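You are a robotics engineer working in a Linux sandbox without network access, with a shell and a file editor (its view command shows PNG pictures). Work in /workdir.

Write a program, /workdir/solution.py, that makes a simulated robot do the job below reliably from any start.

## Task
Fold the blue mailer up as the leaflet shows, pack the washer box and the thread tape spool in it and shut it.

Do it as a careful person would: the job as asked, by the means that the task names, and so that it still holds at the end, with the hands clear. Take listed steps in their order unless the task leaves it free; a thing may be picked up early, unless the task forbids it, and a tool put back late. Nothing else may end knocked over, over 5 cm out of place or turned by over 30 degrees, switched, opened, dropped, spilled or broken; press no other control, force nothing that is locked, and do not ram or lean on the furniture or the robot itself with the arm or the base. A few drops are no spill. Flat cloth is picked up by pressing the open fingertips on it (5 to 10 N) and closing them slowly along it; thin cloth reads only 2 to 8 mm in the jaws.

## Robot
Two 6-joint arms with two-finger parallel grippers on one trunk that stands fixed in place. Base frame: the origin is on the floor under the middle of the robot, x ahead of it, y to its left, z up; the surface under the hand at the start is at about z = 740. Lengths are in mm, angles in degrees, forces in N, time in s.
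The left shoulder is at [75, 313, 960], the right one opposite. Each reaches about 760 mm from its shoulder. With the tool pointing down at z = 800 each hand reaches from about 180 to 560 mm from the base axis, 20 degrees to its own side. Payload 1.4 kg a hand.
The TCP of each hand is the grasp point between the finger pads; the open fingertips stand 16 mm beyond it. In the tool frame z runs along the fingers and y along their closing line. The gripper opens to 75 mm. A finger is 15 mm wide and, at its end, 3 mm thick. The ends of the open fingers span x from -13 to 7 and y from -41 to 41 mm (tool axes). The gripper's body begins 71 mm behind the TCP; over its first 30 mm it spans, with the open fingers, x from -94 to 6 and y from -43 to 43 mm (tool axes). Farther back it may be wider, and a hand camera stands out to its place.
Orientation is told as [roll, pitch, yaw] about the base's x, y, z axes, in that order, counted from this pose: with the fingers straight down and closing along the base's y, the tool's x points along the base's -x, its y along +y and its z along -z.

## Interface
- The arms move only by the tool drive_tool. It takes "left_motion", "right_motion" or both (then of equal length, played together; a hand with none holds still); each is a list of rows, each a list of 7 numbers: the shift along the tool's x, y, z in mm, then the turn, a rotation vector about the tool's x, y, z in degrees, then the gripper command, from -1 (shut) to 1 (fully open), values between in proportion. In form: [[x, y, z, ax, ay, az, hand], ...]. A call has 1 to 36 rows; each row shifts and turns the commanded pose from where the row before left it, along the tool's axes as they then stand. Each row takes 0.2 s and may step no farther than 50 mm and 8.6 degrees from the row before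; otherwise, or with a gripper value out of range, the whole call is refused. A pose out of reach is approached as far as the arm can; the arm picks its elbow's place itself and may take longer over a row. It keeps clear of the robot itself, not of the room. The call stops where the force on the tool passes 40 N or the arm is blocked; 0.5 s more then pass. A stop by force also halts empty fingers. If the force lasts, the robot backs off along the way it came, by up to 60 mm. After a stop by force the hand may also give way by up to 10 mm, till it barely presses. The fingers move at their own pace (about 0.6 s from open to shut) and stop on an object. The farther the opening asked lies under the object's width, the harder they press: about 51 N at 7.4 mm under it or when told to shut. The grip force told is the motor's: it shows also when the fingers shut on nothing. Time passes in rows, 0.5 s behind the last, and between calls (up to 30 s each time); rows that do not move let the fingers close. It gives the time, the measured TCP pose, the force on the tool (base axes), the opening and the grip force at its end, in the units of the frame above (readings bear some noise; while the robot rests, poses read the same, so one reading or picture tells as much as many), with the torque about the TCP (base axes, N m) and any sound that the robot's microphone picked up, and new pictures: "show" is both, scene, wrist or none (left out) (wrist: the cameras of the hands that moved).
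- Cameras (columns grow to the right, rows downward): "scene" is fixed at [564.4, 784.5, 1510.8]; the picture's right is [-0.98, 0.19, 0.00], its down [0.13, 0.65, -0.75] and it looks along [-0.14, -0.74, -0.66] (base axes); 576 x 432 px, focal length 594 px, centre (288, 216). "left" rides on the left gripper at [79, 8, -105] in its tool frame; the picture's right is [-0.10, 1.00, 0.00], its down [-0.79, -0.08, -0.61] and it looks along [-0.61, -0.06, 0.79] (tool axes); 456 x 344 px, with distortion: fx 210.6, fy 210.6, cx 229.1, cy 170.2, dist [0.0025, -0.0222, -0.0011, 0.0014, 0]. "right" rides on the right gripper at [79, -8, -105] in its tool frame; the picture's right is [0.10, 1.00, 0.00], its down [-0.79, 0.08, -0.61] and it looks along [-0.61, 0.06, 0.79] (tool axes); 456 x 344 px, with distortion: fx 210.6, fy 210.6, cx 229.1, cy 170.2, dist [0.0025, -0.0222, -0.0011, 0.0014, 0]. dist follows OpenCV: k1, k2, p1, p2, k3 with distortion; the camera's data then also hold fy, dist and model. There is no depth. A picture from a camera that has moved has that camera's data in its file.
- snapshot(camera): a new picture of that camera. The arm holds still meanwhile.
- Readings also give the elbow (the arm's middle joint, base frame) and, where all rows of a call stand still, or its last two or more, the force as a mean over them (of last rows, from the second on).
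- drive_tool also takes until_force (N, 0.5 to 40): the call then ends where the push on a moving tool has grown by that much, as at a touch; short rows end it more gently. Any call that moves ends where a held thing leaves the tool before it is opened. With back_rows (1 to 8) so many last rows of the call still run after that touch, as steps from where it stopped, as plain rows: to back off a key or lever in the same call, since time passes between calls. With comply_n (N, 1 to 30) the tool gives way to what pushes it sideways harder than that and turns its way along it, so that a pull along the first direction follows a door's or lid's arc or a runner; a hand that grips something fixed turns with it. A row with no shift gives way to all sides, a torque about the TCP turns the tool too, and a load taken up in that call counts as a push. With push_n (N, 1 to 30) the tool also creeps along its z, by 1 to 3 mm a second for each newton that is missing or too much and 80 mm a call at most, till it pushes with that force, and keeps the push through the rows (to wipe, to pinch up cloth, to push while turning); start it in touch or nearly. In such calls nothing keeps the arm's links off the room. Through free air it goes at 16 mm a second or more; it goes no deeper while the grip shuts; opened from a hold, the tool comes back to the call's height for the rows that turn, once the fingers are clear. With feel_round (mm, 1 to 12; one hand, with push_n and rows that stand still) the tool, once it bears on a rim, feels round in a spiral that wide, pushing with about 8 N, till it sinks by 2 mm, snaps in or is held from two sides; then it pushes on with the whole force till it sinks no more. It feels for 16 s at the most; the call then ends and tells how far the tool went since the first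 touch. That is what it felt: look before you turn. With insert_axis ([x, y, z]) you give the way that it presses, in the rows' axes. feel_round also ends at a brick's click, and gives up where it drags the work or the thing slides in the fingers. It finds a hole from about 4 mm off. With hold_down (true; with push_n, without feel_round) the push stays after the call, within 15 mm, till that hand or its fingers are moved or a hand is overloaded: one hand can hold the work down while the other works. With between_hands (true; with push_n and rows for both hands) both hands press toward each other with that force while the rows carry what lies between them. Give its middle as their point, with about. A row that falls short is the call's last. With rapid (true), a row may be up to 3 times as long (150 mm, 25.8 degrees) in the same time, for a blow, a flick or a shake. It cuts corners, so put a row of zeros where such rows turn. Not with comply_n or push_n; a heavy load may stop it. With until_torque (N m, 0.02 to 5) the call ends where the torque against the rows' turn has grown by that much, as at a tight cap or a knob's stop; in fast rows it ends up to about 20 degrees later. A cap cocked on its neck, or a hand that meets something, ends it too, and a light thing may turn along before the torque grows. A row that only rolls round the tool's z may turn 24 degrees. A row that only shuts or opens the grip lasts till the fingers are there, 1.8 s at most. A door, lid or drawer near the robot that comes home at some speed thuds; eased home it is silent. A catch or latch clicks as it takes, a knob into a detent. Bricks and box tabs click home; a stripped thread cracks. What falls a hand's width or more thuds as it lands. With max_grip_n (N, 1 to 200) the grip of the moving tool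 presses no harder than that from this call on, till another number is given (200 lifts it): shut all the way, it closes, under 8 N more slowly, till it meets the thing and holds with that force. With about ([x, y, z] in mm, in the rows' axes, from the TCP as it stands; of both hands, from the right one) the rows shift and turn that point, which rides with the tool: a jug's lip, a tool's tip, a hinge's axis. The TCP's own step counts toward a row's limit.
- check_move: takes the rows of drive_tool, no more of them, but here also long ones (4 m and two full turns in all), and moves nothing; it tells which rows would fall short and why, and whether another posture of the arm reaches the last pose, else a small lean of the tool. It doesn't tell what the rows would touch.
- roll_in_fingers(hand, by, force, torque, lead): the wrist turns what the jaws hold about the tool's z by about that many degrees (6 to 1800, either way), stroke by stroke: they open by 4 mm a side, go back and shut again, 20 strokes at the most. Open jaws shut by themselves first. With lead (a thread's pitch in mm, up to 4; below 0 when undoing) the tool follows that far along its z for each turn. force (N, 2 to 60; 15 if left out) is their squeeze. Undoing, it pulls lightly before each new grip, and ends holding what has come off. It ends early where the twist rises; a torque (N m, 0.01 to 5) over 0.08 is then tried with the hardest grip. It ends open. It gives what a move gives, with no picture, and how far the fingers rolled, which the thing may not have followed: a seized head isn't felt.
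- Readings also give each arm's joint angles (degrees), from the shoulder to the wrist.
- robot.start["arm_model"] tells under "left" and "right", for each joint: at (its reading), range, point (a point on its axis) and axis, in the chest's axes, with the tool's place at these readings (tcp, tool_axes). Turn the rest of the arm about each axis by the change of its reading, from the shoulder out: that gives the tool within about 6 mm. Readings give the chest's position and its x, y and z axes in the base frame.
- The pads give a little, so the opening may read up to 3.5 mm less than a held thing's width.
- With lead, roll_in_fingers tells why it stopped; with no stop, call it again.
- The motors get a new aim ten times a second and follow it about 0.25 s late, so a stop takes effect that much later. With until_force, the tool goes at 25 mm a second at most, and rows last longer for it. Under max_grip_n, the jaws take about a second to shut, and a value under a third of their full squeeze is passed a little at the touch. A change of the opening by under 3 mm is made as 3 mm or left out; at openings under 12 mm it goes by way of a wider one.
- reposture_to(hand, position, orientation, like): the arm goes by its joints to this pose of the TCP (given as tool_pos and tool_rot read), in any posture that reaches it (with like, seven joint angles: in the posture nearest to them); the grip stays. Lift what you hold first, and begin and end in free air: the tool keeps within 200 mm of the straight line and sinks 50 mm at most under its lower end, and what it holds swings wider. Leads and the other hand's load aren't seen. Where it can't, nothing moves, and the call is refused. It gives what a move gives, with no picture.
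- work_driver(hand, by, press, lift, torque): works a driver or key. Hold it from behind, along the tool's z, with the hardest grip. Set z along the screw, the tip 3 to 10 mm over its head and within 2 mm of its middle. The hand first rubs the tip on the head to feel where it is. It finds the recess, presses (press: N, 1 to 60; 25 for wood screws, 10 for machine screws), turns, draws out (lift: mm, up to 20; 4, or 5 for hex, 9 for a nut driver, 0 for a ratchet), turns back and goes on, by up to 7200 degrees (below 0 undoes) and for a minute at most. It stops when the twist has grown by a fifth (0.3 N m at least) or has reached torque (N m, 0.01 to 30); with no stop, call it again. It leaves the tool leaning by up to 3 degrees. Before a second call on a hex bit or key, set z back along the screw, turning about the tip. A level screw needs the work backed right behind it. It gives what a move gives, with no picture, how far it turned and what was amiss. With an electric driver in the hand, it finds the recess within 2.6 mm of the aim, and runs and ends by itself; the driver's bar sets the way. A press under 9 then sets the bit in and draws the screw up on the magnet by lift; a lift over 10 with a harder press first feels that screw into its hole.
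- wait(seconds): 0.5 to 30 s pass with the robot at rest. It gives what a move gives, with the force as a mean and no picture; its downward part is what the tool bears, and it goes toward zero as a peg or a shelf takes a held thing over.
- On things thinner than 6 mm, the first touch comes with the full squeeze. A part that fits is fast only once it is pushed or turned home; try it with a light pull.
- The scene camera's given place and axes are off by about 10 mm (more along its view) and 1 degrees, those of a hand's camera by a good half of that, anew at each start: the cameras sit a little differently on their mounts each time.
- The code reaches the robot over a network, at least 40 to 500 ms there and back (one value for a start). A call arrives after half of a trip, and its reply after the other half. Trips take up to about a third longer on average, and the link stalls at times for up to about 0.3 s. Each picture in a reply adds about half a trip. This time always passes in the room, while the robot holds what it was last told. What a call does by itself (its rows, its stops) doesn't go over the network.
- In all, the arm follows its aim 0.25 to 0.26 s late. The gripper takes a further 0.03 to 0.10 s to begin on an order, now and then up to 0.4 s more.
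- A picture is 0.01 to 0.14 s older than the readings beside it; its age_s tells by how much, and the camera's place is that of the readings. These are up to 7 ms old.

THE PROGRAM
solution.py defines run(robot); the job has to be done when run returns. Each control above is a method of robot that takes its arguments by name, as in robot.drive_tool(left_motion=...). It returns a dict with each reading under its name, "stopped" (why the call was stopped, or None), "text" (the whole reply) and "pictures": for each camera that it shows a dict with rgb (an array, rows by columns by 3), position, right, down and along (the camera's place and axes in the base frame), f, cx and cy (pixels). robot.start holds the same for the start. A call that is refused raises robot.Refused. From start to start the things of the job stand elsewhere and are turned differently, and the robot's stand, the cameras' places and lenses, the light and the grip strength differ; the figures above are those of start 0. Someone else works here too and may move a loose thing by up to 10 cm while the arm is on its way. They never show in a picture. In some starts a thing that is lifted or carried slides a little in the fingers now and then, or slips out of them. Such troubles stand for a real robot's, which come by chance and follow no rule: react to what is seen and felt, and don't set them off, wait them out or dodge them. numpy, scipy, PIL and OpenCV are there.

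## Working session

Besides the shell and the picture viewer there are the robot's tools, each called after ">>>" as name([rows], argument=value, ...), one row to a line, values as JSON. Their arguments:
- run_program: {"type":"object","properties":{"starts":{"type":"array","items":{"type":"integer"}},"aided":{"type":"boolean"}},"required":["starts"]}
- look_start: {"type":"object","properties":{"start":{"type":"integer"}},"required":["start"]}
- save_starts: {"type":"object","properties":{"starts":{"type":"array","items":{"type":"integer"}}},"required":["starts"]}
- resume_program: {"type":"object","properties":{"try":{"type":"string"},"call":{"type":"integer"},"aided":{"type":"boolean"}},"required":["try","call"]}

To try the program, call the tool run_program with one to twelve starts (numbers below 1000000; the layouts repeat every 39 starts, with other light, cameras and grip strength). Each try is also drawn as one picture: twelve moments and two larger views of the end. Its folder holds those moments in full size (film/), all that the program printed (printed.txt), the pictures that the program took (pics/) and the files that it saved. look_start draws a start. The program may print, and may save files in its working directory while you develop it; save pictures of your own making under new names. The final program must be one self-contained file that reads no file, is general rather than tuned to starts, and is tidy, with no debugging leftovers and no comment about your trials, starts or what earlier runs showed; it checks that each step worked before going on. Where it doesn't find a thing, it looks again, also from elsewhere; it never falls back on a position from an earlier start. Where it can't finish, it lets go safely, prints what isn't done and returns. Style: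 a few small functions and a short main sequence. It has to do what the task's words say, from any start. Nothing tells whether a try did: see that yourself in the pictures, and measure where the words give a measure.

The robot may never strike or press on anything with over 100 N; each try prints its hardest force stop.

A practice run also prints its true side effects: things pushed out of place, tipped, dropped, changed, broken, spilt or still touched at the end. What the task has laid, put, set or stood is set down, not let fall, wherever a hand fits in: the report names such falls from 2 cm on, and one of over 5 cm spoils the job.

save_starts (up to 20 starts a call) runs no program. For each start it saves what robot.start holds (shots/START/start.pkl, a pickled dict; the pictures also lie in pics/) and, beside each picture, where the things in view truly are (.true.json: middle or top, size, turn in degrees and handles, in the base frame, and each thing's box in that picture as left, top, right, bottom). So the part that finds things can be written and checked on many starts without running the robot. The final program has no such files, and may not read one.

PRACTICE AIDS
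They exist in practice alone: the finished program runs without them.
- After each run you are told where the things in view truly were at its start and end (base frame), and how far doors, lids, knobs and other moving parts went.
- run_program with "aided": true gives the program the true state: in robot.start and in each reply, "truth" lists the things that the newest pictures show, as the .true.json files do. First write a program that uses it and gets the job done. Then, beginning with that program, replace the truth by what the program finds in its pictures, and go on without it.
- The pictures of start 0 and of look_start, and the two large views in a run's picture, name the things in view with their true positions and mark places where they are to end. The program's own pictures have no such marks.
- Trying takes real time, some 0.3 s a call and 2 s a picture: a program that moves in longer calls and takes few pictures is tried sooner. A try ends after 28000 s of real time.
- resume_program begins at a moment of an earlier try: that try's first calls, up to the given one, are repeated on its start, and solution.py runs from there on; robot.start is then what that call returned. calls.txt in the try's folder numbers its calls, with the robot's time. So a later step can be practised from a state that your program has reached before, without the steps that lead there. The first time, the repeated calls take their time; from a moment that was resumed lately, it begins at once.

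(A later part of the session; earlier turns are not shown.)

```bash
cd /workdir; grep -n "== " runs/049_start0/log.txt | tr '\n' ' '; sed -n '/== earRF/,$p' runs/049_start0/log.txt | cut -c1-220
```

```text
1:== survey (call 0) 8:== clearS (call 7) 19:== clearW (call 19) 30:== slide (call 30) 39:== measure (call 36) 48:== slide2 (call 51) 49:== swing (call 51) 54:== front (call 59) 61:== back (call 64) 68:== earRF (call 70) 77:== earRB (call 77) 83:== earLF (call 81) 95:== earLB (call 90) 101:== sideL (call 94) 129:== sideR (call 118) 159:== packS (call 144) 173:== packW (call 158) 189:== wingR (call 172) 202:== flap (call 183) == earRF (call 70)
  #73 take_front_wall:1003 t175 l p[-30. -64.  36.] e[-2.5  3.8  0.8] o2.5
  LOOK 74 take_front_wall:1008 cpu 0.8 est [406.7   1.9 -90. ] front=87 back=77
        true [409.0, -4.0, 741.0] -91.0 t0 front=88 back=77
  #75 fold_ear:1023 t182 r p[ 56. -42.  18.] e[-0.8 -8.2 -1.8] o0.0
  #77 fold_ear:1026 t193 r p[191. -58. 151.] e[-1.  -0.2  0.6] o75.0
  LOOK 78 fold_ear:1027 cpu 0.9 est [408.8   1.4 -89.4] front=86 back=77 Rfe=94 Lfe=-3
        true [410.0, -3.0, 741.0] -90.0 t0 front=87 back=76 Rfe=94
        edge -44 164 goal [ 424.7   90.3 -120. ] errors [-0.6  0.3  0.4  2.5  0.1  1.8  3.6  0.9 -2.   0.2 -0.7  0.2 -0.3  0.   0.1] [ 0.1  0.5 -0.6 -0.2 -1.8  0.6 -3.6 -0.9  1.3 -0.5 -0.6  0.   0.3 -0.1 -0. ]
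== earRB (call 77)
  #79 fold_ear:1023 t201 r p[57. 37. 13.] e[ 1.2  2.6 -0.9] o0.0
  #81 fold_ear:1026 t212 r p[191. -60. 149.] e[ 0.1 -0.4 -1.5] o75.0
  LOOK 82 fold_ear:1027 cpu 0.8 est [407.9   1.2 -89.5] front=86 back=75 Rfe=95 Rbe=90 Lfe=-3
        true [409.0, -3.0, 741.0] -90.0 t0 front=87 back=73 Rfe=94 Rbe=89
        edge -44 164 goal [ 424.7   90.3 -120. ] errors [-0.6  0.3  0.4  2.5  0.1  1.8  3.6  0.9 -2.   0.2 -0.7  0.2 -0.3  0.   0.1] [ 0.1  0.5 -0.6 -0.2 -1.8  0.6 -3.6 -0.9  1.3 -0.5 -0.6  0.   0.3 -0.1 -0. ]
== earLF (call 81)
  #83 let_go:973 t218 l p[-190.  -55.  151.] e[-0.4  0.7  0.7] o74.5
  LOOK 85 take_front_wall:1001 cpu 1.4 est [405.4   2.7 -89.2] front=82 back=74 Rt=4 Rfe=95 Rbe=90
        true [409.0, -3.0, 741.0] -90.0 t0 front=87? back=73? Rfe=94 Rbe=89
  #86 take_front_wall:1003 t226 r p[ 44. -57.  38.] e[-1.9  4.2  2.9] o2.5
  LOOK 87 take_front_wall:1008 cpu 0.8 est [404.5   5.8 -89.1] front=86 back=74 Rt=5 Rfe=95 Rbe=88
        true [407.0, -1.0, 742.0] -90.0 t0 front=86 back=73 Rfe=94 Rbe=89
  #88 fold_ear:1023 t232 l p[-60. -39.  18.] e[-2.8 -4.6 -1.8] o0.0
  #90 fold_ear:1026 t244 l p[-187.  -52.  150.] e[-0.3  1.4 -0.1] o75.0
  LOOK 91 fold_ear:1027 cpu 0.8 est [405.2   3.7 -89.6] front=86 back=73 Rt=5 Rfe=95 Rbe=87 Rw=4 Lfe=90
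        true [408.0, -4.0, 741.0] -91.0 t0 front=86 back=73 Rfe=94 Rbe=89 Lfe=87
        edge -44 164 goal [ 424.7   90.3 -120. ] errors [-0.6  0.3  0.4  2.5  0.1  1.8  3.6  0.9 -2.   0.2 -0.7  0.2 -0.3  0.   0.1] [ 0.1  0.5 -0.6 -0.2 -1.8  0.6 -3.6 -0.9  1.3 -0.5 -0.6  0.   0.3 -0.1 -0. ]
== earLB (call 90)
  #92 fold_ear:1023 t251 l p[-59.  38.  13.] e[-3.1  2.7 -2.5] o0.0
  #94 fold_ear:1026 t262 l p[-187.  -54.  150.] e[ 0.4 -0.1 -0.3] o75.0
  LOOK 95 fold_ear:1027 cpu 0.7 est [405.    2.9 -89.6] front=86 back=74 Rt=6 Rfe=96 Rbe=86 Rw=5 Lfe=90 Lbe=88
        true [407.0, -4.0, 741.0] -91.0 t0 front=86 back=72 Rfe=94 Rbe=89 Lfe=87 Lbe=88
        edge -44 164 goal [ 424.7   90.3 -120. ] errors [-0.6  0.3  0.4  2.5  0.1  1.8  3.6  0.9 -2.   0.2 -0.7  0.2 -0.3  0.   0.1] [ 0.1  0.5 -0.6 -0.2 -1.8  0.6 -3.6 -0.9  1.3 -0.5 -0.6  0.   0.3 -0.1 -0. ]
== sideL (call 94)
  #96 raise_side:1051 t265 r p[ 54. -56.  53.] e[ 2.2 -0.5 -0.6] o2.5
  #97 raise_side:1052 t267 l p[-184.    1.   48.] e[ 0.7 -0.3  1.7] o0.0
  #98 raise_side:1054 t268 r p[ 46. -56.  38.] e[ 0.1 -0.4  2. ] o2.5
  #99 raise_side:1055 t271 l p[-97.   1.  86.] e[1.4 0.5 1.2] o54.0
  #100 roll_in:1066 t274 l p[-66.   4.  56.] e[0.8 3.9 3.4] o48.0
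        true [407.0, -2.0, 741.0] -90.0 t0 front=88 back=73 Rfe=94 Rbe=89 Lo=90 Lt=66 Li=30 Lfe=90 Lbe=101
  #102 let_go:973 t279 r p[195. -59. 151.] e[-0.1 -0.6  1.2] o75.0
  #103 fold_side:1107 t284 r p[ 63.  52. 113.] e[0.6 2.1 0.1] o8.5
  #104 roll_in:1066 t286 l p[-76.   3.  36.] e[3.7 3.2 4.9] o16.2
        true [403.0, -5.0, 741.0] -94.0 t0 front=84 back=84 Rfe=94? Rbe=89 Lo=89 Lt=87 Li=77 Lfe=89 Lbe=89
  #106 pinch_side:1078 t288 l p[-72.   2.   6.] e[-3.9  1.9  2.1] o38.8
  #107 pinch_side:1080 t290 l p[-83.  -3.  10.] e[ 0.4 -3.1 -0.8] o19.0
  #108 pinch_side:1083 t291 l p[-83.  -3.  10.] e[-0.1 -2.7 -0.6] o8.8
  #109 pinch_side:1084 t293 l p[-87.  -8.   4.] e[-4.4 -8.3 -7.1] o8.8
  #111 pinch_side:1086 t298 l p[-85.  -6.   6.] e[-7.  -5.5 -4.9] o17.8
  #112 pinch_side:1087 t299 l p[-72.   2.  86.] e[-0.6  1.9  0.7] o66.0
  #113 pinch_side:1088 t302 l p[-184.  -54.  150.] e[ 1.  -1.9 -0.2] o75.0
  LOOK 114 fold_side:1113 cpu 0.9 est [396.8   2.6 -90. ] front=83 back=85 Rt=7 Ri=3 Rfe=96 Rbe=86 Rw=4 Lo=89 Lt=90 Li=90 Lfe=90 Lbe=89 Lw=-3
        true [398.0, 0.0, 741.0] -91.0 t0 front=83 back=84 Rfe=93 Rbe=89 Lo=90 Lt=74 Li=106 Lfe=90 Lbe=90
        edge -44 164 goal [ 424.7   90.3 -120. ] errors [-0.6  0.3  0.4  2.5  0.1  1.8  3.6  0.9 -2.   0.2 -0.7  0.2 -0.3  0.   0.1] [ 0.1  0.5 -0.6 -0.2 -1.8  0.6 -3.6 -0.9  1.3 -0.5 -0.6  0.   0.3 -0.1 -0. ]
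    TEXT 115 heard: click, click
  #115 press_side:1095 t309 l p[-83.  -2.  56.] e[-3.2 -2.6 -5. ] o0.0
  #117 press_side:1097 t317 l p[-187.  -45.  149.] e[ 0.   1.4 -0.5] o75.0
  #118 fold_side:1117 t322 r p[192. -46. 150.] e[-0.7  0.6 -0.1] o75.0
  LOOK 120 fold_side:1118 cpu 1.7 est [396.7   4.  -90. ] front=87 back=87 Rt=5 Rfe=96 Rbe=88 Rw=4 Lo=90 Lt=90 Li=90 Lfe=90 Lbe=89
        true [398.0, 0.0, 741.0] -91.0 t0 front=88 back=87 Rfe=93 Rbe=89 Lo=90 Lt=89 Li=90 Lfe=89 Lbe=89
        edge -44 164 goal [ 424.7   90.3 -120. ] errors [-0.6  0.3  0.4  2.5  0.1  1.8  3.6  0.9 -2.   0.2 -0.7  0.2 -0.3  0.   0.1] [ 0.1  0.5 -0.6 -0.2 -1.8  0.6 -3.6 -0.9  1.3 -0.5 -0.6  0.   0.3 -0.1 -0. ]
== sideR (call 118)
  #121 take_front_wall:1003 t330 l p[-41. -52.  37.] e[-0.5 -0.2  1.4] o2.5
  LOOK 122 take_front_wall:1008 cpu 0.9 est [401.8   2.7 -90.1] front=88 back=88 Rt=4 Rfe=95 Rbe=90 Lo=92 Lt=90 Li=90 Lfe=90 Lbe=89
        true [404.0, -3.0, 741.0] -91.0 t0 front=88 back=88 Rfe=93 Rbe=89 Lo=90 Lt=89 Li=90 Lfe=90 Lbe=89
  #123 raise_side:1051 t332 l p[-49. -57.  52.] e[-2.4 -2.4 -1.5] o2.5
  #124 raise_side:1052 t335 r p[192.  -2.  45.] e[ 0.8 -1.  -1.2] o0.0
  #125 raise_side:1054 t336 l p[-42. -57.  37.] e[-2.8 -0.4  1.4] o2.5
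  #126 raise_side:1055 t338 r p[107.  -3.  86.] e[0.8 0.  0.3] o54.0
  #127 roll_in:1066 t341 r p[69.  2. 53.] e[2.2 2.2 1.3] o48.0
        true [406.0, 3.0, 741.0] -90.0 t0 front=89 back=88? Ro=90 Rt=87 Ri=11 Rfe=93 Rbe=90 Lo=90 Lt=89 Li=90 Lfe=90 Lbe=89
  #129 let_go:973 t347 l p[-183.  -53.  151.] e[-0.3 -0.7  1.3] o74.5
  #130 fold_side:1107 t352 l p[-63.  53. 114.] e[-1.3  2.9  0.1] o7.8
  #131 roll_in:1066 t354 r p[76.  2. 33.] e[-2.9  2.2  2.6] o21.8
        true [406.0, 7.0, 741.0] -90.0 t0 front=89 back=88? Ro=89 Rt=98 Ri=59 Rfe=90 Rbe=89 Lo=90? Lt=89 Li=90 Lfe=90? Lbe=90
  #133 pinch_side:1078 t356 r p[70.  2.  7.] e[2.8 2.4 3.2] o36.5
  #134 pinch_side:1080 t359 r p[87. -0. 12.] e[ 3.7 -0.4 -0.1] o8.8
  #135 pinch_side:1084 t361 r p[90. -5.  7.] e[ 7.  -4.5 -5.6] o9.0
  #137 pinch_side:1086 t366 r p[87. -3.  8.] e[ 9.  -3.4 -4.5] o18.0
  #138 pinch_side:1087 t367 r p[73.  3. 85.] e[1.5 2.9 0.1] o66.0
  #139 pinch_side:1088 t370 r p[200. -55. 150.] e[ 1.9 -0.1 -0.4] o75.0
  LOOK 140 fold_side:1113 cpu 0.9 est [401.1   8.9 -89.7] front=87 back=87 Ro=91 Rt=90 Ri=90 Rfe=95 Rbe=90 Lo=91 Lt=90 Li=90 Lfe=90 Lbe=89
        true [401.0, 2.0, 741.0] -90.0 t0 front=89 back=89 Ro=90 Rt=77 Ri=102 Rfe=90 Rbe=90 Lo=90 Lt=89 Li=90 Lfe=90 Lbe=90
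        edge -44 164 goal [ 424.7   90.3 -120. ] errors [-0.6  0.3  0.4  2.5  0.1  1.8  3.6  0.9 -2.   0.2 -0.7  0.2 -0.3  0.   0.1] [ 0.1  0.5 -0.6 -0.2 -1.8  0.6 -3.6 -0.9  1.3 -0.5 -0.6  0.   0.3 -0.1 -0. ]
    TEXT 141 heard: click, click
  #141 press_side:1095 t377 r p[81. -4. 59.] e[ 0.7 -4.5 -1.7] o0.0
  #143 press_side:1097 t385 r p[198. -51. 151.] e[-0.8 -0.3  0.7] o75.0
  #144 fold_side:1117 t390 l p[-181.  -49.  151.] e[-0.1  0.9  1.5] o72.5
  LOOK 146 fold_side:1118 cpu 1.7 est [401.    6.  -89.5] front=88 back=88 Ro=92 Rt=89 Ri=89 Rfe=95 Rbe=92 Lo=91 Lt=90 Li=90 Lfe=91 Lbe=90
        true [401.0, 2.0, 741.0] -90.0 t0 front=89 back=89 Ro=90 Rt=92 Ri=87 Rfe=90 Rbe=90 Lo=90 Lt=89 Li=90 Lfe=90 Lbe=90
        edge -44 164 goal [ 424.7   90.3 -120. ] errors [-0.6  0.3  0.4  2.5  0.1  1.8  3.6  0.9 -2.   0.2 -0.7  0.2 -0.3  0.   0.1] [ 0.1  0.5 -0.6 -0.2 -1.8  0.6 -3.6 -0.9  1.3 -0.5 -0.6  0.   0.3 -0.1 -0. ]
== packS (call 144)
  #147 pick:1183 t394 l p[-206.  206.   84.] e[-0.9  0.2  3.7] o72.5
        true [401.0, 2.0, 741.0] -90.0 t0 front=89 back=89? Ro=90 Rt=92 Ri=87 Rfe=90 Rbe=90 Lo=90? Lt=89 Li=90? Lfe=90? Lbe=90
  #150 pick:1185 t399 l p[-175.  265.   26.] e[-2.4 -2.  -5.8] o51.0
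        true [401.0, 2.0, 741.0] -90.0 t0 front=89 back=89? Ro=90 Rt=92 Ri=87 Rfe=90 Rbe=90 Lo=90? Lt=89? Li=90? Lfe=90? Lbe=90
  #152 put:1197 t406 l p[37. -1. 77.] e[-2.4  0.5 -0.6] o51.0
        true [406.0, 0.0, 741.0] -94.0 t0 front=89 back=89 Ro=90 Rt=92 Ri=87 Rfe=90 Rbe=90 Lo=90? Lt=89 Li=90 Lfe=90? Lbe=90?
  #154 put:1199 t408 l p[36.  1.  7.] e[-3.1  0.8 -2.2] o51.0
        true [411.0, 3.0, 741.0] -97.0 t0 front=89 back=89 lid=-8 Ro=90 Rt=92 Ri=87 Rfe=90 Rbe=90 Lo=90 Lt=89? Li=90 Lfe=90 Lbe=90
  #156 put:1202 t410 l p[  8.   3. 100.] e[-0.9  3.  -2.2] o60.0
        true [405.0, 8.0, 741.0] -100.0 t0 front=89 back=89 Ro=90 Rt=92 Ri=87 Rfe=90? Rbe=90 Lo=90? Lt=89 Li=90 Lfe=90? Lbe=90?
  #158 pack:1245 t414 l p[-184.  -51.  148.] e[ 0.4 -1.2 -2.2] o73.0
  LOOK 160 pack:1246 cpu 1.5 est [404.6  13.5 -98.6] front=88 back=87 Ro=91 Rt=89 Ri=89 Rfe=94 Rbe=93 Lo=91 Lt=90 Li=90 Lfe=91 Lbe=91
        true [405.0, 8.0, 741.0] -100.0 t0 front=89? back=89? Ro=90 Rt=92 Ri=87 Rfe=90 Rbe=90 Lo=90 Lt=89 Li=90 Lfe=90 Lbe=90
== packW (call 158)
  #161 pick:1183 t418 l p[-309.  123.   93.] e[-0.2 -0.1  1.7] o73.0
        true [405.0, 8.0, 741.0] -100.0 t0 front=89 back=89? Ro=90 Rt=92 Ri=87 Rfe=90 Rbe=90 Lo=90? Lt=89 Li=90? Lfe=90? Lbe=90
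  #164 pick:1185 t423 l p[-319.  174.   27.] e[-0.5  0.5 -3.8] o44.0
        true [405.0, 8.0, 741.0] -100.0 t0 front=89 back=89 Ro=90 Rt=92 Ri=87 Rfe=90 Rbe=90 Lo=90? Lt=89? Li=90? Lfe=90? Lbe=90
  #166 put:1197 t430 l p[-30.  -0.  78.] e[-2.   1.8  1. ] o44.0
        true [405.0, 8.0, 741.0] -100.0 t0 front=89 back=89 Ro=90? Rt=92 Ri=87 Rfe=90? Rbe=90? Lo=90 Lt=89 Li=90 Lfe=90 Lbe=90
    TEXT 168 the left forearm leant on something, up to 10 N
  #168 put:1199 t432 l p[-20.  31.  39.] e[ 7.7 31.2 30.9] o43.8
        true [408.0, 6.0, 757.0] -100.0 t17 front=89 back=89 lid=14 Ro=90? Rt=92 Ri=87 Rfe=90? Rbe=90 Lo=90 Lt=89 Li=90 Lfe=90 Lbe=90
    TEXT 170 the left forearm leant on something, up to 9 N
  #170 put:1202 t434 l p[-51.   3. 108.] e[-0.5  3.   0.8] o52.8
        true [406.0, 11.0, 741.0] -103.0 t0 front=89 back=89 Ro=90? Rt=92 Ri=87? Rfe=90? Rbe=90? Lo=90 Lt=89 Li=90 Lfe=90 Lbe=90
  #172 pack:1245 t438 l p[-167.  -80.  149.] e[-0.7  0.7 -0.6] o73.8
  LOOK 174 pack:1246 cpu 1.5 est [ 405.8   17.3 -102.1] front=88 back=87 Ro=91 Rt=88 Ri=88 Rfe=93 Rbe=93 Lo=91 Lt=90 Li=89 Lfe=91 Lbe=91
        true [406.0, 11.0, 741.0] -103.0 t0 front=89? back=89? Ro=90 Rt=92 Ri=87 Rfe=90 Rbe=90 Lo=90 Lt=89 Li=90 Lfe=90 Lbe=90
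== wingR (call 172)
  #175 take_lid:1270 t447 l p[-61.  54.  86.] e[-1.5 -0.2 -1.8] o2.2
  LOOK 176 take_lid:1274 cpu 0.8 est [ 408.3   19.1 -102.9] front=88 back=87 lid=3 Ro=90 Rt=88 Ri=88 Rfe=94 Rbe=93 Lo=91 Lt=90 Li=89 Lfe=91 Lbe=91
        true [408.0, 11.0, 741.0] -103.0 t0 front=89 back=89 Ro=90? Rt=92 Ri=87? Rfe=90? Rbe=90? Lo=90 Lt=89 Li=90 Lfe=90 Lbe=90
  #177 work:734 t452 r p[107.  38. 107.] e[ 0.   2.4 -0.4] o0.0 | l p[-59.  51.  86.] e[-1.4 -0.8 -1.8] o2.5
  #178 work:734 t453 r p[ 92.  49. 108.] e[-0.9  1.5  0.7] o46.0 | l p[-59.  51.  86.] e[ 0.4 -4.3 -1.8] o2.2
  #179 work:734 t455 r p[ 53.  42. 100.] e[-1.7 -0.9  1.5] o29.0 | l p[-59.  51.  86.] e[-0.1 -4.5 -1.9] o2.2
  #180 work:734 t456 r p[50. 50. 96.] e[0.3 0.3 0.2] o14.5 | l p[-59.  52.  86.] e[-1.  -4.9 -2. ] o2.2
  #182 work:734 t464 r p[134.  32. 127.] e[-1.8  0.7  1.5] o46.0 | l p[-59.  52.  86.] e[-1.4 -4.7 -1.9] o2.2
  #183 fold_wing:1302 t467 r p[216.  -2. 151.] e[-0.6  1.9  0.5] o75.0
  LOOK 184 fold_wing:1303 cpu 0.7 est [ 404.5   19.3 -103.2] front=89 back=90 Ro=90 Rt=88 Ri=88 Rfe=94 Rbe=93 Rw=103 Lo=91 Lt=89 Li=89 Lfe=91 Lbe=91
        true [404.0, 11.0, 742.0] -103.0 t0 front=89 back=90 Ro=90 Rt=92 Ri=87 Rfe=90? Rbe=90 Rw=96 Lo=90 Lt=89 Li=90 Lfe=90 Lbe=90
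        edge -44 164 goal [ 424.7   90.3 -120. ] errors [-0.6  0.3  0.4  2.5  0.1  1.8  3.6  0.9 -2.   0.2 -0.7  0.2 -0.3  0.   0.1] [ 0.1  0.5 -0.6 -0.2 -1.8  0.6 -3.6 -0.9  1.3 -0.5 -0.6  0.   0.3 -0.1 -0. ]
== flap (call 183)
  #185 work:734 t473 r p[ 28.  34. 197.] e[ 1.1  2.8 -4.5] o0.0 | l p[-59.  50.  86.] e[-3.6 -2.7 -1.9] o2.5
  #186 work:734 t475 r p[ 20.  46. 174.] e[-1.7 30.5 13.7] o0.0 | l p[-59.  49.  85.] e[-0.  -5.5 -2. ] o2.5
  #188 work:734 t481 r p[ 47.  24. 240.] e[-1.3  1.  -2.3] o0.0 | l p[-60.  49.  85.] e[ 0.4 -7.2 -2.1] o2.2
  #189 fold_flap:1324 t484 r p[217.  -1. 148.] e[ 1.  -2.  -1.7] o75.0
  LOOK 190 fold_flap:1325 cpu 0.8 est [ 401.5   18.4 -104.6] front=88 back=91 flap=12 Ro=90 Rt=88 Ri=88 Rfe=94 Rbe=93 Rw=103 Lo=91 Lt=89 Li=89 Lfe=91 Lbe=91
        true [400.0, 10.0, 742.0] -104.0 t0 front=90 back=90 flap=14 Ro=90 Rt=92 Ri=87 Rfe=90? Rbe=90 Rw=96 Lo=90 Lt=89 Li=90 Lfe=90 Lbe=90
        edge -44 164 goal [ 424.7   90.3 -120. ] errors [-0.6  0.3  0.4  2.5  0.1  1.8  3.6  0.9 -2.   0.2 -0.7  0.2 -0.3  0.   0.1] [ 0.1  0.5 -0.6 -0.2 -1.8  0.6 -3.6 -0.9  1.3 -0.5 -0.6  0.   0.3 -0.1 -0. ]
FAILED flap the flap doesn't stay bent
        true [400.0, 10.0, 742.0] -104.0 t0 front=90 back=90 flap=14 Ro=90? Rt=92 Ri=87? Rfe=90? Rbe=90? Rw=96 Lo=90 Lt=89 Li=90 Lfe=90 Lbe=90
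end 484.4 cpu 33
```

```bash
cd /workdir; cat dev/chk.py | head -60; ls runs/049_start0/film; sed -n '/== packS/,/== flap/p' runs/049_start22/log.txt | cut -c1-200 | grep -v edge
```

```text
import os
os.chdir('/workdir/dev')
exec(open('core.py').read()); exec(open('model.py').read()); exec(open('ops.py').read())
np.set_printoptions(precision=0,suppress=True,linewidth=200)
def handpts(gap):
    D=[0,2,8,16,26,36,46,56,72,87]; TH=[3,3.4,4.5,5.9,7.6,11.6,15.8,20,24,24]; XM=[-4,-6,-12,-20.6,-28.8,-37,-45.6,-54,-68,-68]
    P={'tip':[],'fing':[]}
    for d in np.arange(0,88,3.):
        for x in np.linspace(np.interp(d,D,XM),6,7):
            for y in (0,np.interp(d,D,TH)*np.interp(x,[np.interp(d,D,XM),6],[.5,1])):
                for s in(-1,1): P['tip' if d<25 else 'fing'].append([x,s*(gap/2+y),-d])
    g=np.mgrid[-94:7:10,-43:44:8.6,-117:-86:10].reshape(3,-1).T; P['palm']=g
    a=np.arange(0,360,20); P['cyl']=[[-44+32*cos(t),32*sin(t),-d] for t in a for d in range(117,190,12)]
    S=np.array([[cos(t)*cos(e),sin(t)*cos(e),sin(e)] for t in a for e in(-60,-30,0,30,60)])
    P['wrist']=S*55+[-44,0,-190]; P['cam']=np.r_[S*20+[84,0,-128],np.linspace([-10,0,-150],[80,0,-135],8)]
    return {k:np.array(v,float) for k,v in P.items()}
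def dist(X,poly):
    poly=np.array(poly,float); a=poly; b=np.roll(poly,-1,0); p=X[:,None,:2]
    t=np.clip(((p-a)*(b-a)).sum(-1)/((b-a)**2).sum(-1),0,1); d=np.linalg.norm(p-a-t[...,None]*(b-a),axis=-1).min(1)
    ins=(((a[:,1]>p[...,1])!=(b[:,1]>p[...,1]))&(p[...,0]<(b[:,0]-a[:,0])*(p[...,1]-a[:,1])/(b[:,1]-a[:,1]+1e-12)+a[:,0])).sum(1)%2==1
    return np.hypot(np.where(ins,0,d),np.maximum(abs(X[:,2]-1.5)-1.5,0))
def chk(hand,a,M,ang,tag='',near=12,others=()):
    H={k:apply(a.pose,v) for k,v in handpts(a.gap or 0).items()}; fr=panel_frames(ang); out=[]
    for k,X in H.items():
        L=apply(inv(M),X); r=sorted((dist(apply(inv(fr[n]),L),PANELS[n][3]).min(),n) for n in PANELS)
        out+=['%s:%s=%.0f'%(k,n,d) for d,n in r[:3] if d<(near if k!='tip' else 5)]
        if L[:,2].min()<near and k!='tip': out.append('%s:table=%.0f'%(k,L[:,2].min()))
    X=np.vstack(list(H.values()))
    for o in others:
        Y=np.vstack([apply(o.pose,v) for v in handpts(o.gap or 0).values()]); from scipy.spatial import cKDTree; out.append('OTHER=%.0f'%cKDTree(Y).query(X)[0].min())
    print('%-10s'%tag,hand[0],inverse(hand,a.pose),'lee %.0f minx %.0f '%(leeway(hand,a.pose),X[:,0].min()),' '.join(out))
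def both(**k):
    d={}
    for n,v in k.items():
        if n in PANELS: d[n]=v
        else: d[n+'R']=d[n+'L']=v
    return d
W=frame(turn(UP,-90),[400,0,740])
00_0s.png
01_21s.png
02_53s.png
03_73s.png
04_100s.png
05_137s.png
06_175s.png
07_226s.png
08_274s.png
09_330s.png
10_423s.png
11_486s.png
== packS (call 153)
  #156 pick:1183 t443 l p[-249.  194.  100.] e[0.1 0.7 3. ] o75.0
        true [399.0, 10.0, 741.0] -87.0 t0 front=89 back=90? Ro=90 Rt=93 Ri=86 Rfe=90 Rbe=90 Lo=90? Lt=94 Li=86? Lfe=90? Lbe=90
  #159 pick:1185 t448 l p[-218.  218.   25.] e[-0.1 -0.1 -5.4] o50.8
        true [399.0, 10.0, 741.0] -87.0 t0 front=89 back=90? Ro=90 Rt=93 Ri=86? Rfe=90? Rbe=90 Lo=90 Lt=94 Li=86 Lfe=90? Lbe=90
  #161 put:1197 t454 l p[34.  1. 75.] e[-3.6  2.5 -1.2] o50.8
        true [406.0, 10.0, 741.0] -91.0 t0 front=89 back=90 Ro=90 Rt=93 Ri=86 Rfe=90 Rbe=90 Lo=90? Lt=94 Li=86 Lfe=90? Lbe=90?
    TEXT 163 the left forearm leant on something, up to 6 N
  #163 put:1199 t456 l p[37.  4.  6.] e[-0.8  4.5 -1.2] o50.8
        true [406.0, 10.0, 741.0] -91.0 t0 front=89 back=89 lid=-10 Ro=90 Rt=93 Ri=86 Rfe=90? Rbe=90 Lo=90 Lt=93 Li=86 Lfe=90 Lbe=90
  #165 put:1202 t459 l p[ 17.  -0. 107.] e[-3.8 -0.1 -2.3] o59.8
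        true [400.0, 13.0, 741.0] -90.0 t0 front=89 back=89 Ro=90 Rt=93 Ri=86 Rfe=90 Rbe=90 Lo=90? Lt=93 Li=86? Lfe=90? Lbe=90?
  #167 pack:1245 t463 l p[-184.  -35.  149.] e[-1.   0.2 -0.6] o74.0
  LOOK 169 pack:1246 cpu 1.3 est [394.5  11.7 -90.3] front=89 back=88 Ro=91 Rt=90 Ri=90 Rfe=94 Rbe=91 Lo=91 Lt=89 Li=89 Lfe=91 Lbe=92
        true [400.0, 13.0, 741.0] -90.0 t0 front=89? back=89? Ro=90 Rt=93 Ri=86 Rfe=90 Rbe=90 Lo=90 Lt=93 Li=86 Lfe=90 Lbe=90
== packW (call 167)
  #170 pick:1183 t468 l p[-346.  158.   93.] e[-2.5  1.8  1.4] o74.0
        true [400.0, 13.0, 741.0] -90.0 t0 front=89 back=89 Ro=90 Rt=93 Ri=86? Rfe=90? Rbe=90 Lo=90 Lt=93 Li=86? Lfe=90? Lbe=90
  #173 pick:1185 t473 l p[-350.  207.   24.] e[ 1.5 -2.  -6.8] o43.7
        true [400.0, 13.0, 741.0] -90.0 t0 front=89 back=89 Ro=90 Rt=93 Ri=86? Rfe=90? Rbe=90 Lo=90? Lt=93 Li=86? Lfe=90? Lbe=90
  #175 put:1197 t480 l p[-29.  -1.  78.] e[-1.   1.1  1.2] o43.7
        true [400.0, 13.0, 741.0] -90.0 t0 front=89 back=89 Ro=90? Rt=93 Ri=86 Rfe=90? Rbe=90? Lo=90 Lt=93 Li=86 Lfe=90 Lbe=90
    TEXT 177 the left forearm leant on something, up to 11 N
  #177 put:1199 t482 l p[-26.   6.   9.] e[1.9 6.  1.1] o43.7
        true [401.0, 12.0, 743.0] -91.0 t1 front=90 back=88 lid=-11 Ro=90 Rt=93? Ri=86 Rfe=90? Rbe=90 Lo=90 Lt=93 Li=86 Lfe=90 Lbe=90
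  #179 put:1202 t484 l p[-51.  -1. 106.] e[-0.5 -1.1 -0.5] o53.7
        true [395.0, 18.0, 741.0] -92.0 t0 front=90 back=89 Ro=90? Rt=93 Ri=86? Rfe=90? Rbe=90? Lo=90 Lt=93 Li=86 Lfe=90 Lbe=90
  #181 pack:1245 t489 l p[-179.  -46.  149.] e[-0.8 -1.  -1.2] o74.6
  LOOK 183 pack:1246 cpu 1.3 est [389.6  16.7 -91.7] front=89 back=88 Ro=91 Rt=90 Ri=89 Rfe=93 Rbe=91 Lo=92 Lt=88 Li=88 Lfe=93 Lbe=93
        true [395.0, 18.0, 741.0] -92.0 t0 front=90? back=89? Ro=90 Rt=93 Ri=86 Rfe=90 Rbe=90 Lo=90 Lt=93 Li=86 Lfe=90 Lbe=90
== wingR (call 181)
  #184 take_lid:1270 t497 l p[-61.  52.  87.] e[-2.1 -1.5 -0.8] o2.2
  LOOK 185 take_lid:1274 cpu 0.8 est [389.1  17.8 -91.5] front=89 back=87 Ro=90 Rt=90 Ri=89 Rfe=93 Rbe=91 Lo=92 Lt=88 Li=88 Lfe=93 Lbe=93
        true [396.0, 17.0, 742.0] -92.0 t0 front=90 back=89 Ro=90? Rt=93 Ri=86? Rfe=90? Rbe=90? Lo=90 Lt=93 Li=86 Lfe=90 Lbe=90
  #186 work:734 t503 r p[107.  38. 105.] e[ 0.4  2.1 -3.1] o0.0 | l p[-60.  53.  87.] e[-1.2 -1.8 -0.7] o2.4
  #187 work:734 t504 r p[ 93.  47. 107.] e[-0.1  1.  -0.4] o46.1 | l p[-60.  53.  87.] e[ 0.4 -3.1 -0.5] o2.4
  #188 work:734 t506 r p[ 52.  43. 100.] e[-2.3 -1.4  0.9] o29.2 | l p[-60.  53.  87.] e[-0.  -3.5 -0.6] o2.4
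  #189 work:734 t507 r p[50. 52. 95.] e[ 0.4  1.3 -1. ] o7.8 | l p[-60.  54.  87.] e[-0.4 -4.2 -0.8] o2.4
  #191 work:734 t516 r p[132.  34. 127.] e[-1.3  1.   1. ] o46.1 | l p[-59.  54.  87.] e[ 1.4 -4.2 -1. ] o2.4
  #192 fold_wing:1302 t519 r p[204. -30. 149.] e[-2.5 -0.8 -1.2] o75.0
  LOOK 193 fold_wing:1303 cpu 0.9 est [385.6  12.1 -91.5] front=89 back=90 Ro=90 Rt=89 Ri=89 Rfe=93 Rbe=91 Rw=82 Lo=92 Lt=88 Li=88 Lfe=93 Lbe=93
        true [392.0, 11.0, 742.0] -92.0 t0 front=90 back=90 Ro=90 Rt=93 Ri=87 Rfe=90? Rbe=90 Rw=81 Lo=90 Lt=93 Li=86 Lfe=90 Lbe=90
== flap (call 192)
```

View /workdir/runs/049_start0/film.png

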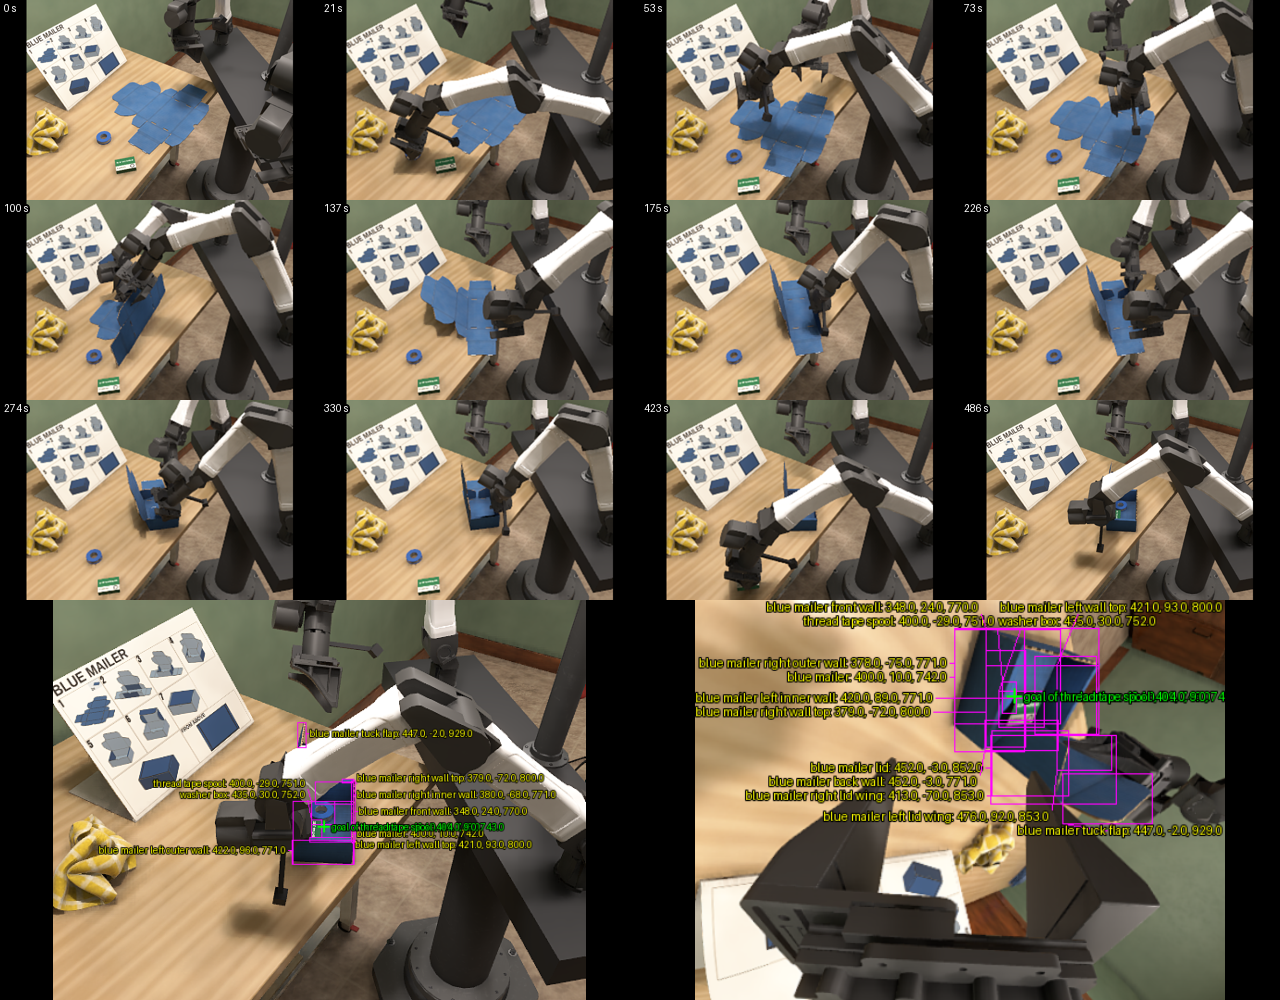

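```bash
cd /workdir; grep -n "flap" dev/ops.py | head -30; ls -t dev/e*.py | head -5; sed -n '/def .*flap/,/^$/p' dev/ops.py | head -90
```

```text
109:def flapped(M,s,la,ph): return lidded(M,s,la)@frame(turn([-1,0,0],ph),[0,0,104.7])
113:def flap_grip(M,s,la,ph,gap=0,out=0,press=0,pace=20):
114:    w=u2(90-45); F=flapped(M,s,la,ph); return aim(F,[44,0,22]+out*w,w,[1,0,0],gap,force=F[:3,:3].T@[0,0,-press],pace=pace)
131:def hold_flap(b,s):
132:    g=lambda *a,**k:flap_grip(b.M,s,lean(b),b.ang['flap'],*a,**k); h=arm(b,s)
133:    b.go(h,g(40,out=70,pace=40),g(40),g(),g(press=5),g(press=5),tag='flapgrip',max_grip_n=200); grasped(b,h,h.aim.pose)
147:def flap(b,s=1,top=102):
163:    I=np.eye(4); P=apply(flapped(I,1,la,ph),[0,-1.5,d[0]]); Q=apply(lidded(I,1,la),[0,-1.5,104.7-d[1]]); c=Q-P
167:    a=arm(b,s); S=lambda *v,**k:straddle(b.M,s,*v,**k); ph=b.ang['flap']
175:    a=b.ang; print('      ',' '.join('%s=%.0f'%(k,a[k])+'?'*(k not in b.fresh) for k in ('lid','flap','wingL','wingR','back')),b.tm['centre'],b.tm['yaw'],b.tm['tilt'],'M',b.M[:2,3],'%.1f'%np.degrees(np.arctan2(b.M[1,0],b.M[0,0])),b.last['time_s'])
dev/e30.py
dev/e29.py
dev/e28.py
dev/e27.py
dev/e26.py
def flapped(M,s,la,ph): return lidded(M,s,la)@frame(turn([-1,0,0],ph),[0,0,104.7])
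TILT=65; FT=55
def lid_grip(M,s,la,gap=0,out=0,press=0,pace=20):
    w=u2(90-TILT); return aim(lidded(M,s,la),[59,0,28]+out*w,w,[0,0,-1],gap,force=[0,0,-press],pace=pace)
def flap_grip(M,s,la,ph,gap=0,out=0,press=0,pace=20):
    w=u2(90-45); F=flapped(M,s,la,ph); return aim(F,[44,0,22]+out*w,w,[1,0,0],gap,force=F[:3,:3].T@[0,0,-press],pace=pace)
def lean(b): return b.ang['lid']+b.ang['back']-90
def grasped(b,h,pose):
    b.holder=h.hand; b.grip=inv(pose)@b.M; follow(b)
def follow(b):
    T=(b.L if b.holder=='left' else b.R).pose()@b.grip
    b.M=frame(turn(UP,np.degrees(np.arctan2(T[1,0],T[0,0]))),[*T[:2,3],740])
def work(b,a,*aims,**k):
    h=b.L if a is b.R else b.R; base=h.aim.load-getattr(h,'bracing',0); ways=[]
    for m in aims:
        F=m.load[:3]; Fh=F*[1,1,0]; p=m.pose[:3,3]; q=apply(inv(b.M),p)
        h.bracing=-np.r_[Fh,np.cross(p-h.aim.pose[:3,3],Fh)+np.cross(b.M[:3,1]*(q[1]-54),F-Fh)]
        ways.append(Aim(h.aim.pose,None,*np.split(base+h.bracing,2),pace=m.pace))
    b.move({a:list(aims),h:ways},**k); follow(b)
def hold_lid(b,s):
    g=lambda la=lean(b),*a,**k:lid_grip(b.M,s,la,*a,**k); h=arm(b,s)
    b.go(h,g(gap=56,out=125,pace=40),g(gap=56,pace=25),g(),g(0,press=3),g(0,press=3),tag='lid',max_grip_n=200); grasped(b,h,h.aim.pose)
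def hold_flap(b,s):
    g=lambda *a,**k:flap_grip(b.M,s,lean(b),b.ang['flap'],*a,**k); h=arm(b,s)
    b.go(h,g(40,out=70,pace=40),g(40),g(),g(press=5),g(press=5),tag='flapgrip',max_grip_n=200); grasped(b,h,h.aim.pose)
def release(b,s,d,gap=36):
    a=arm(b,s); o=Aim(a.aim.pose,gap); go_home(b,s,Aim(a.aim.pose),o,back_off(o,d))
def wing(b,s,top=160):
    a=arm(b,s)
    def at(th,gap=0,o=0,r=35,pace=14,f=0):
        n=np.array([-sin(th),cos(th),0]); c=np.array([77+r*cos(th),r*sin(th),np.interp(th,[90,150],[48,36])])-(1.5+o+np.interp(th,[0,80,100],[4,3,0]))*n
        if gap is None: gap=c[1]+2
        return aim(lidded(b.M,s,lean(b)),c,[sin(TILT),np.interp(th,[0,60,95,135],[.14,.25,.25,.05]),cos(TILT)],[0,0,-1],gap,[0,-1,0],force=f*n*[1,th<100,0],pace=pace)
    work(b,a,back_off(at(0,o=14),50,pace=40),at(0,o=14,pace=20),at(20,f=.9),at(40,f=1.7),show='wrist',tag='w40')
    work(b,a,at(60,f=2.3),at(78,46,f=2.9),show='wrist',tag='w78')
    work(b,a,at(95,46,f=3.3),at(115,41,f=3),at(135,29,f=2),show='wrist',tag='w135')
    work(b,a,at(150,None,r=32),at(top,None,r=31),show='wrist',tag='wing'); b.wait(6)
    work(b,a,at(135,32,f=1),at(110,43),at(85,46,o=6),back_off(at(85,46,o=6),45),home(b.W,s),tag=None)
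def flap(b,s=1,top=102):
    a=arm(b,s); r=42
    def at(ph,o=0,f=0,pace=14):
        n=np.array([0,cos(ph),-sin(ph)]); c=np.array([25,r*sin(ph),104.7+r*cos(ph)])-(5+o)*n; t=np.interp(ph,[0,90],[42,24])
        return aim(lidded(b.M,s,lean(b)),c,[sin(t),.12,cos(t)],[1,0,0],0,force=f*n,pace=pace)
    def reached():
        p=apply(inv(lidded(b.M,s,lean(b))),a.pose()[:3,3]); return np.degrees(np.arctan2(p[1],p[2]-104.7)+5/r),np.hypot(p[1],p[2]-104.7)
    work(b,a,back_off(at(0,o=16),55,pace=40),at(0,o=16,pace=20),at(10,f=.5),show='wrist',tag='f10')
    ph=10; extra=0
    for i in range(12):
        goal=min(top,ph+22); work(b,a,at(goal,f=goal/18+extra),show='wrist',tag='f%d'%goal)
        ph,rr=reached(); extra=np.clip(extra+(goal-ph)/15,-2,4); print('   reached %.0f r %.0f extra %.1f'%(ph,rr,extra))
        if ph>top-6: break
    b.wait(4); b.see(a.hand)
    work(b,a,at(80,f=2),at(55,o=8),back_off(at(55,o=8),50),home(b.W,s),tag=None)
def straddle(M,s,la,ph,gap=None,d=(28,28),f=0,pace=12,lift=0):
    I=np.eye(4); P=apply(flapped(I,1,la,ph),[0,-1.5,d[0]]); Q=apply(lidded(I,1,la),[0,-1.5,104.7-d[1]]); c=Q-P
    w=unit([0,-max(c[2],0),c[1]])
    return aim(sided(M,s),P+lift*w,w+[np.interp(la,[0,45],[.45,.15]),0,0],[1,0,0],gap or norm(c),[0,1,0],force=[0,0,-f],pace=pace)
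def tuck(b,s=1):
    a=arm(b,s); S=lambda *v,**k:straddle(b.M,s,*v,**k); ph=b.ang['flap']
    b.go(a,shifted(S(0,ph,50,lift=25),b.M[:3,:3]@[s*60,-30,10],pace=40),S(0,ph,50,lift=18,pace=25),S(0,ph,50,f=.5),S(8,ph+12,50,f=2),S(18,ph+16,50,f=2.5),show='both',tag='t18')
    b.go(a,S(30,ph+15,52,f=2.6),S(42,ph+13,52,f=2.5),show='both',tag='t42')
    b.go(a,S(49,85,f=3),S(50,98,f=3.5),show='both',tag='t50')
    b.go(a,S(52,114,f=3.5),show='both',tag='t52')
    b.go(a,S(60,115,f=3.5),show='both',tag='t60')
    b.go(a,S(68,110,f=3.5),show='both',tag='t68')
def lidst(b):
    a=b.ang; print('      ',' '.join('%s=%.0f'%(k,a[k])+'?'*(k not in b.fresh) for k in ('lid','flap','wingL','wingR','back')),b.tm['centre'],b.tm['yaw'],b.tm['tilt'],'M',b.M[:2,3],'%.1f'%np.degrees(np.arctan2(b.M[1,0],b.M[0,0])),b.last['time_s'])
def shut(b,s=1):
    a=arm(b,s)
    at=lambda la,gap,f,lean=28,lift=0:aim(sided(b.M,s),apply(lidded(np.eye(4),1,la),[0,-1.5-lift,80]),[.15,-sin(lean),cos(lean)],[1,0,0],gap,[0,-1,0],force=[0,0,-f],pace=12)
    b.go(a,at(74,48,1.5),at(82,52,2.5),show='both',tag='s82')
    b.go(a,at(90,52,4),at(91,52,7),show='both',tag='s90'); b.wait(9); b.see('right')
    go_home(b,s,at(90,52,2),at(90,52,0,lift=10),at(90,52,0,lift=60))
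```

```bash
cd /workdir; sed -n '/== sideL/,$p' runs/049_start18/log.txt | cut -c1-200 | grep -v edge; sed -n '/== earLF/,$p' runs/049_start4/log.txt | cut -c1-200 | grep -v edge; sed -n '/== wingR/,$p' runs/049_start22/log.txt | cut -c1-200 | grep -v edge | tail -9
```

```text
== sideL (call 82)
  #84 raise_side:1051 t262 r p[ 51. -55.  55.] e[ 0.7 -0.3  1.4] o2.5
  #85 raise_side:1052 t264 l p[-187.   -2.   45.] e[ 1.1 -1.4 -1.3] o0.0
  #86 raise_side:1054 t266 r p[ 43. -54.  38.] e[ 0.9 -0.3  2.9] o2.5
  #87 raise_side:1055 t268 l p[-102.   -1.   86.] e[ 1.  -0.6  0.6] o53.8
  #88 roll_in:1066 t271 l p[-67.   4.  55.] e[-0.2  4.1  3. ] o49.2
        true [397.0, -23.0, 741.0] -93.0 t0 front=88 back=74 Rfe=95 Rbe=89 Lo=90 Lt=67 Li=29 Lfe=90 Lbe=100
  #90 let_go:973 t277 r p[189. -53. 147.] e[ 0.3 -3.6 -3.2] o75.0
  #91 fold_side:1107 t282 r p[ 62.  53. 118.] e[-0.1  3.3  4.9] o8.7
  #92 roll_in:1066 t284 l p[-75.   2.  32.] e[4.5 1.6 1.6] o21.9
        true [394.0, -28.0, 741.0] -94.0 t0 front=84 back=87 Rfe=95? Rbe=89 Lo=90 Lt=87 Li=71 Lfe=90 Lbe=90
  #94 pinch_side:1078 t286 l p[-70.   3.   6.] e[-2.   2.6  2.2] o39.1
  #95 pinch_side:1080 t289 l p[-84.  -2.  10.] e[-0.5 -2.1 -1.5] o19.4
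  #96 pinch_side:1083 t290 l p[-83.  -2.  10.] e[ 0.1 -2.4 -1.4] o8.7
  #97 pinch_side:1084 t292 l p[-87.  -6.   4.] e[-3.7 -5.9 -6.7] o8.6
  #99 pinch_side:1086 t297 l p[-84.  -4.   7.] e[-6.  -3.7 -4.5] o17.7
  #100 pinch_side:1087 t298 l p[-73.   3.  86.] e[-1.7  2.7  1. ] o65.5
  #101 pinch_side:1088 t301 l p[-191.  -56.  151.] e[-0.1  0.2  0.6] o74.7
  LOOK 102 fold_side:1113 cpu 0.9 est [389.9 -30.8 -95.2] front=82 back=84 Rt=6 Rfe=96 Rbe=85 Rw=3 Lo=80 Lt=90 Li=90 Lfe=90 Lbe=85
        true [383.0, -32.0, 741.0] -95.0 t0 front=82 back=82 Rfe=94 Rbe=89 Lo=52 Lt=48 Li=63 Lfe=87 Lbe=89
  #103 press_side:1095 t308 l p[-72.  -3.  58.] e[ 7.9 -3.2 -3.4] o0.0
  #105 press_side:1097 t317 l p[-198.  -51.  148.] e[ 0.4 -0.7 -1.8] o75.0
  #106 fold_side:1117 t322 r p[180. -27. 154.] e[-0.9  2.7  4.4] o75.0
  LOOK 108 fold_side:1118 cpu 1.7 est [388.6 -30.8 -95.1] front=82 back=81 Rt=5 Rfe=96 Rbe=87 Lo=69 Lt=92 Li=91 Lfe=91 Lbe=84
        true [382.0, -32.0, 741.0] -95.0 t0 front=82 back=83 Rfe=94 Rbe=89 Lo=52 Lt=46 Li=64 Lfe=89 Lbe=89
FAILED sideL the tabs haven't clicked home
        true [382.0, -32.0, 741.0] -95.0 t0 front=82? back=83? Rfe=94 Rbe=89 Lo=52 Lt=46 Li=64 Lfe=89 Lbe=89
end 322.4 cpu 23
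== earLF (call 113)
  #115 let_go:973 t289 l p[-191.  -54.  152.] e[-0.5 -0.4  1.5] o74.9
  LOOK 117 take_front_wall:1001 cpu 1.3 est [407.3 -74.3 -96.1] front=83 back=74 Rt=3 Rfe=93 Rbe=90 Li=3
        true [412.0, -75.0, 741.0] -96.0 t0 front=87? back=74? Rfe=91 Rbe=90
  #118 take_front_wall:1003 t297 r p[ 43. -57.  38.] e[-2.2  6.1  2.3] o2.4
  LOOK 119 take_front_wall:1008 cpu 0.8 est [407.2 -73.5 -97.2] front=87 back=73 Rt=4 Rfe=92 Rbe=88 Li=3 Lfe=-4
        true [410.0, -75.0, 742.0] -97.0 t0 front=87 back=73 Rfe=91 Rbe=90
  #120 fold_ear:1023 t304 l p[-58. -38.  18.] e[-1.1 -4.4 -1.8] o0.0
  #122 fold_ear:1026 t315 l p[-188.  -57.  149.] e[-0.3  0.1 -1.1] o74.9
  LOOK 123 fold_ear:1027 cpu 0.9 est [406.6 -75.4 -98.1] front=87 back=73 Rt=4 Rfe=92 Rbe=87 Li=3 Lfe=91
        true [411.0, -76.0, 741.0] -98.0 t0 front=87 back=73 Rfe=91 Rbe=89 Lfe=87
== earLB (call 122)
  #124 fold_ear:1023 t322 l p[-80.  70.  30.] e[-17.9  35.8  14.6] o0.0
  #126 fold_ear:1026 t334 l p[-188.  -47.  151.] e[ 0.8 -0.1  0.6] o74.9
  LOOK 127 fold_ear:1027 cpu 0.9 est [396.3 -73.1 -96.8] front=88 back=78 Rt=5 Rfe=92 Rbe=86 Li=4 Lfe=90 Lbe=4
        true [400.0, -74.0, 742.0] -97.0 t0 front=88 back=80 Rfe=90 Rbe=89 Lfe=87 Lbe=13
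FAILED earLB an ear doesn't stay in
        true [400.0, -74.0, 742.0] -97.0 t0 front=88 back=80 Rfe=90 Rbe=89 Lfe=87 Lbe=13?
end 334.1 cpu 28
  #194 work:734 t525 r p[ 27.  36. 197.] e[-0.3  2.5 -4.5] o0.0 | l p[-62.  53.  86.] e[-0.4 -1.6 -1.7] o2.4
  #195 work:734 t527 r p[ 23.  48. 175.] e[-0.9 30.9 13.4] o0.0 | l p[-62.  52.  86.] e[ 1.2 -4.1 -1.3] o2.4
  #197 work:734 t534 r p[ 48.  31. 243.] e[ 0.1  3.9 -0.5] o0.0 | l p[-62.  52.  86.] e[ 2.2 -5.4 -1.2] o2.4
  #198 fold_flap:1324 t538 r p[205. -26. 149.] e[ 2.   1.7 -1.1] o75.0
  LOOK 199 fold_flap:1325 cpu 1.0 est [385.3  12.7 -93. ] front=89 back=91 flap=13 Ro=90 Rt=89 Ri=89 Rfe=93 Rbe=91 Rw=82 Lo=92 Lt=87 Li=88 Lfe=92 Lbe=93
        true [391.0, 11.0, 742.0] -93.0 t0 front=90 back=90 flap=13 Ro=90 Rt=93 Ri=87 Rfe=90? Rbe=90 Rw=81 Lo=90 Lt=93 Li=86 Lfe=90 Lbe=90
FAILED flap the flap doesn't stay bent
        true [391.0, 11.0, 742.0] -93.0 t0 front=90 back=90 flap=13 Ro=90? Rt=93 Ri=87? Rfe=90? Rbe=90? Rw=81 Lo=90 Lt=93 Li=86 Lfe=90 Lbe=90
end 537.7 cpu 36
```

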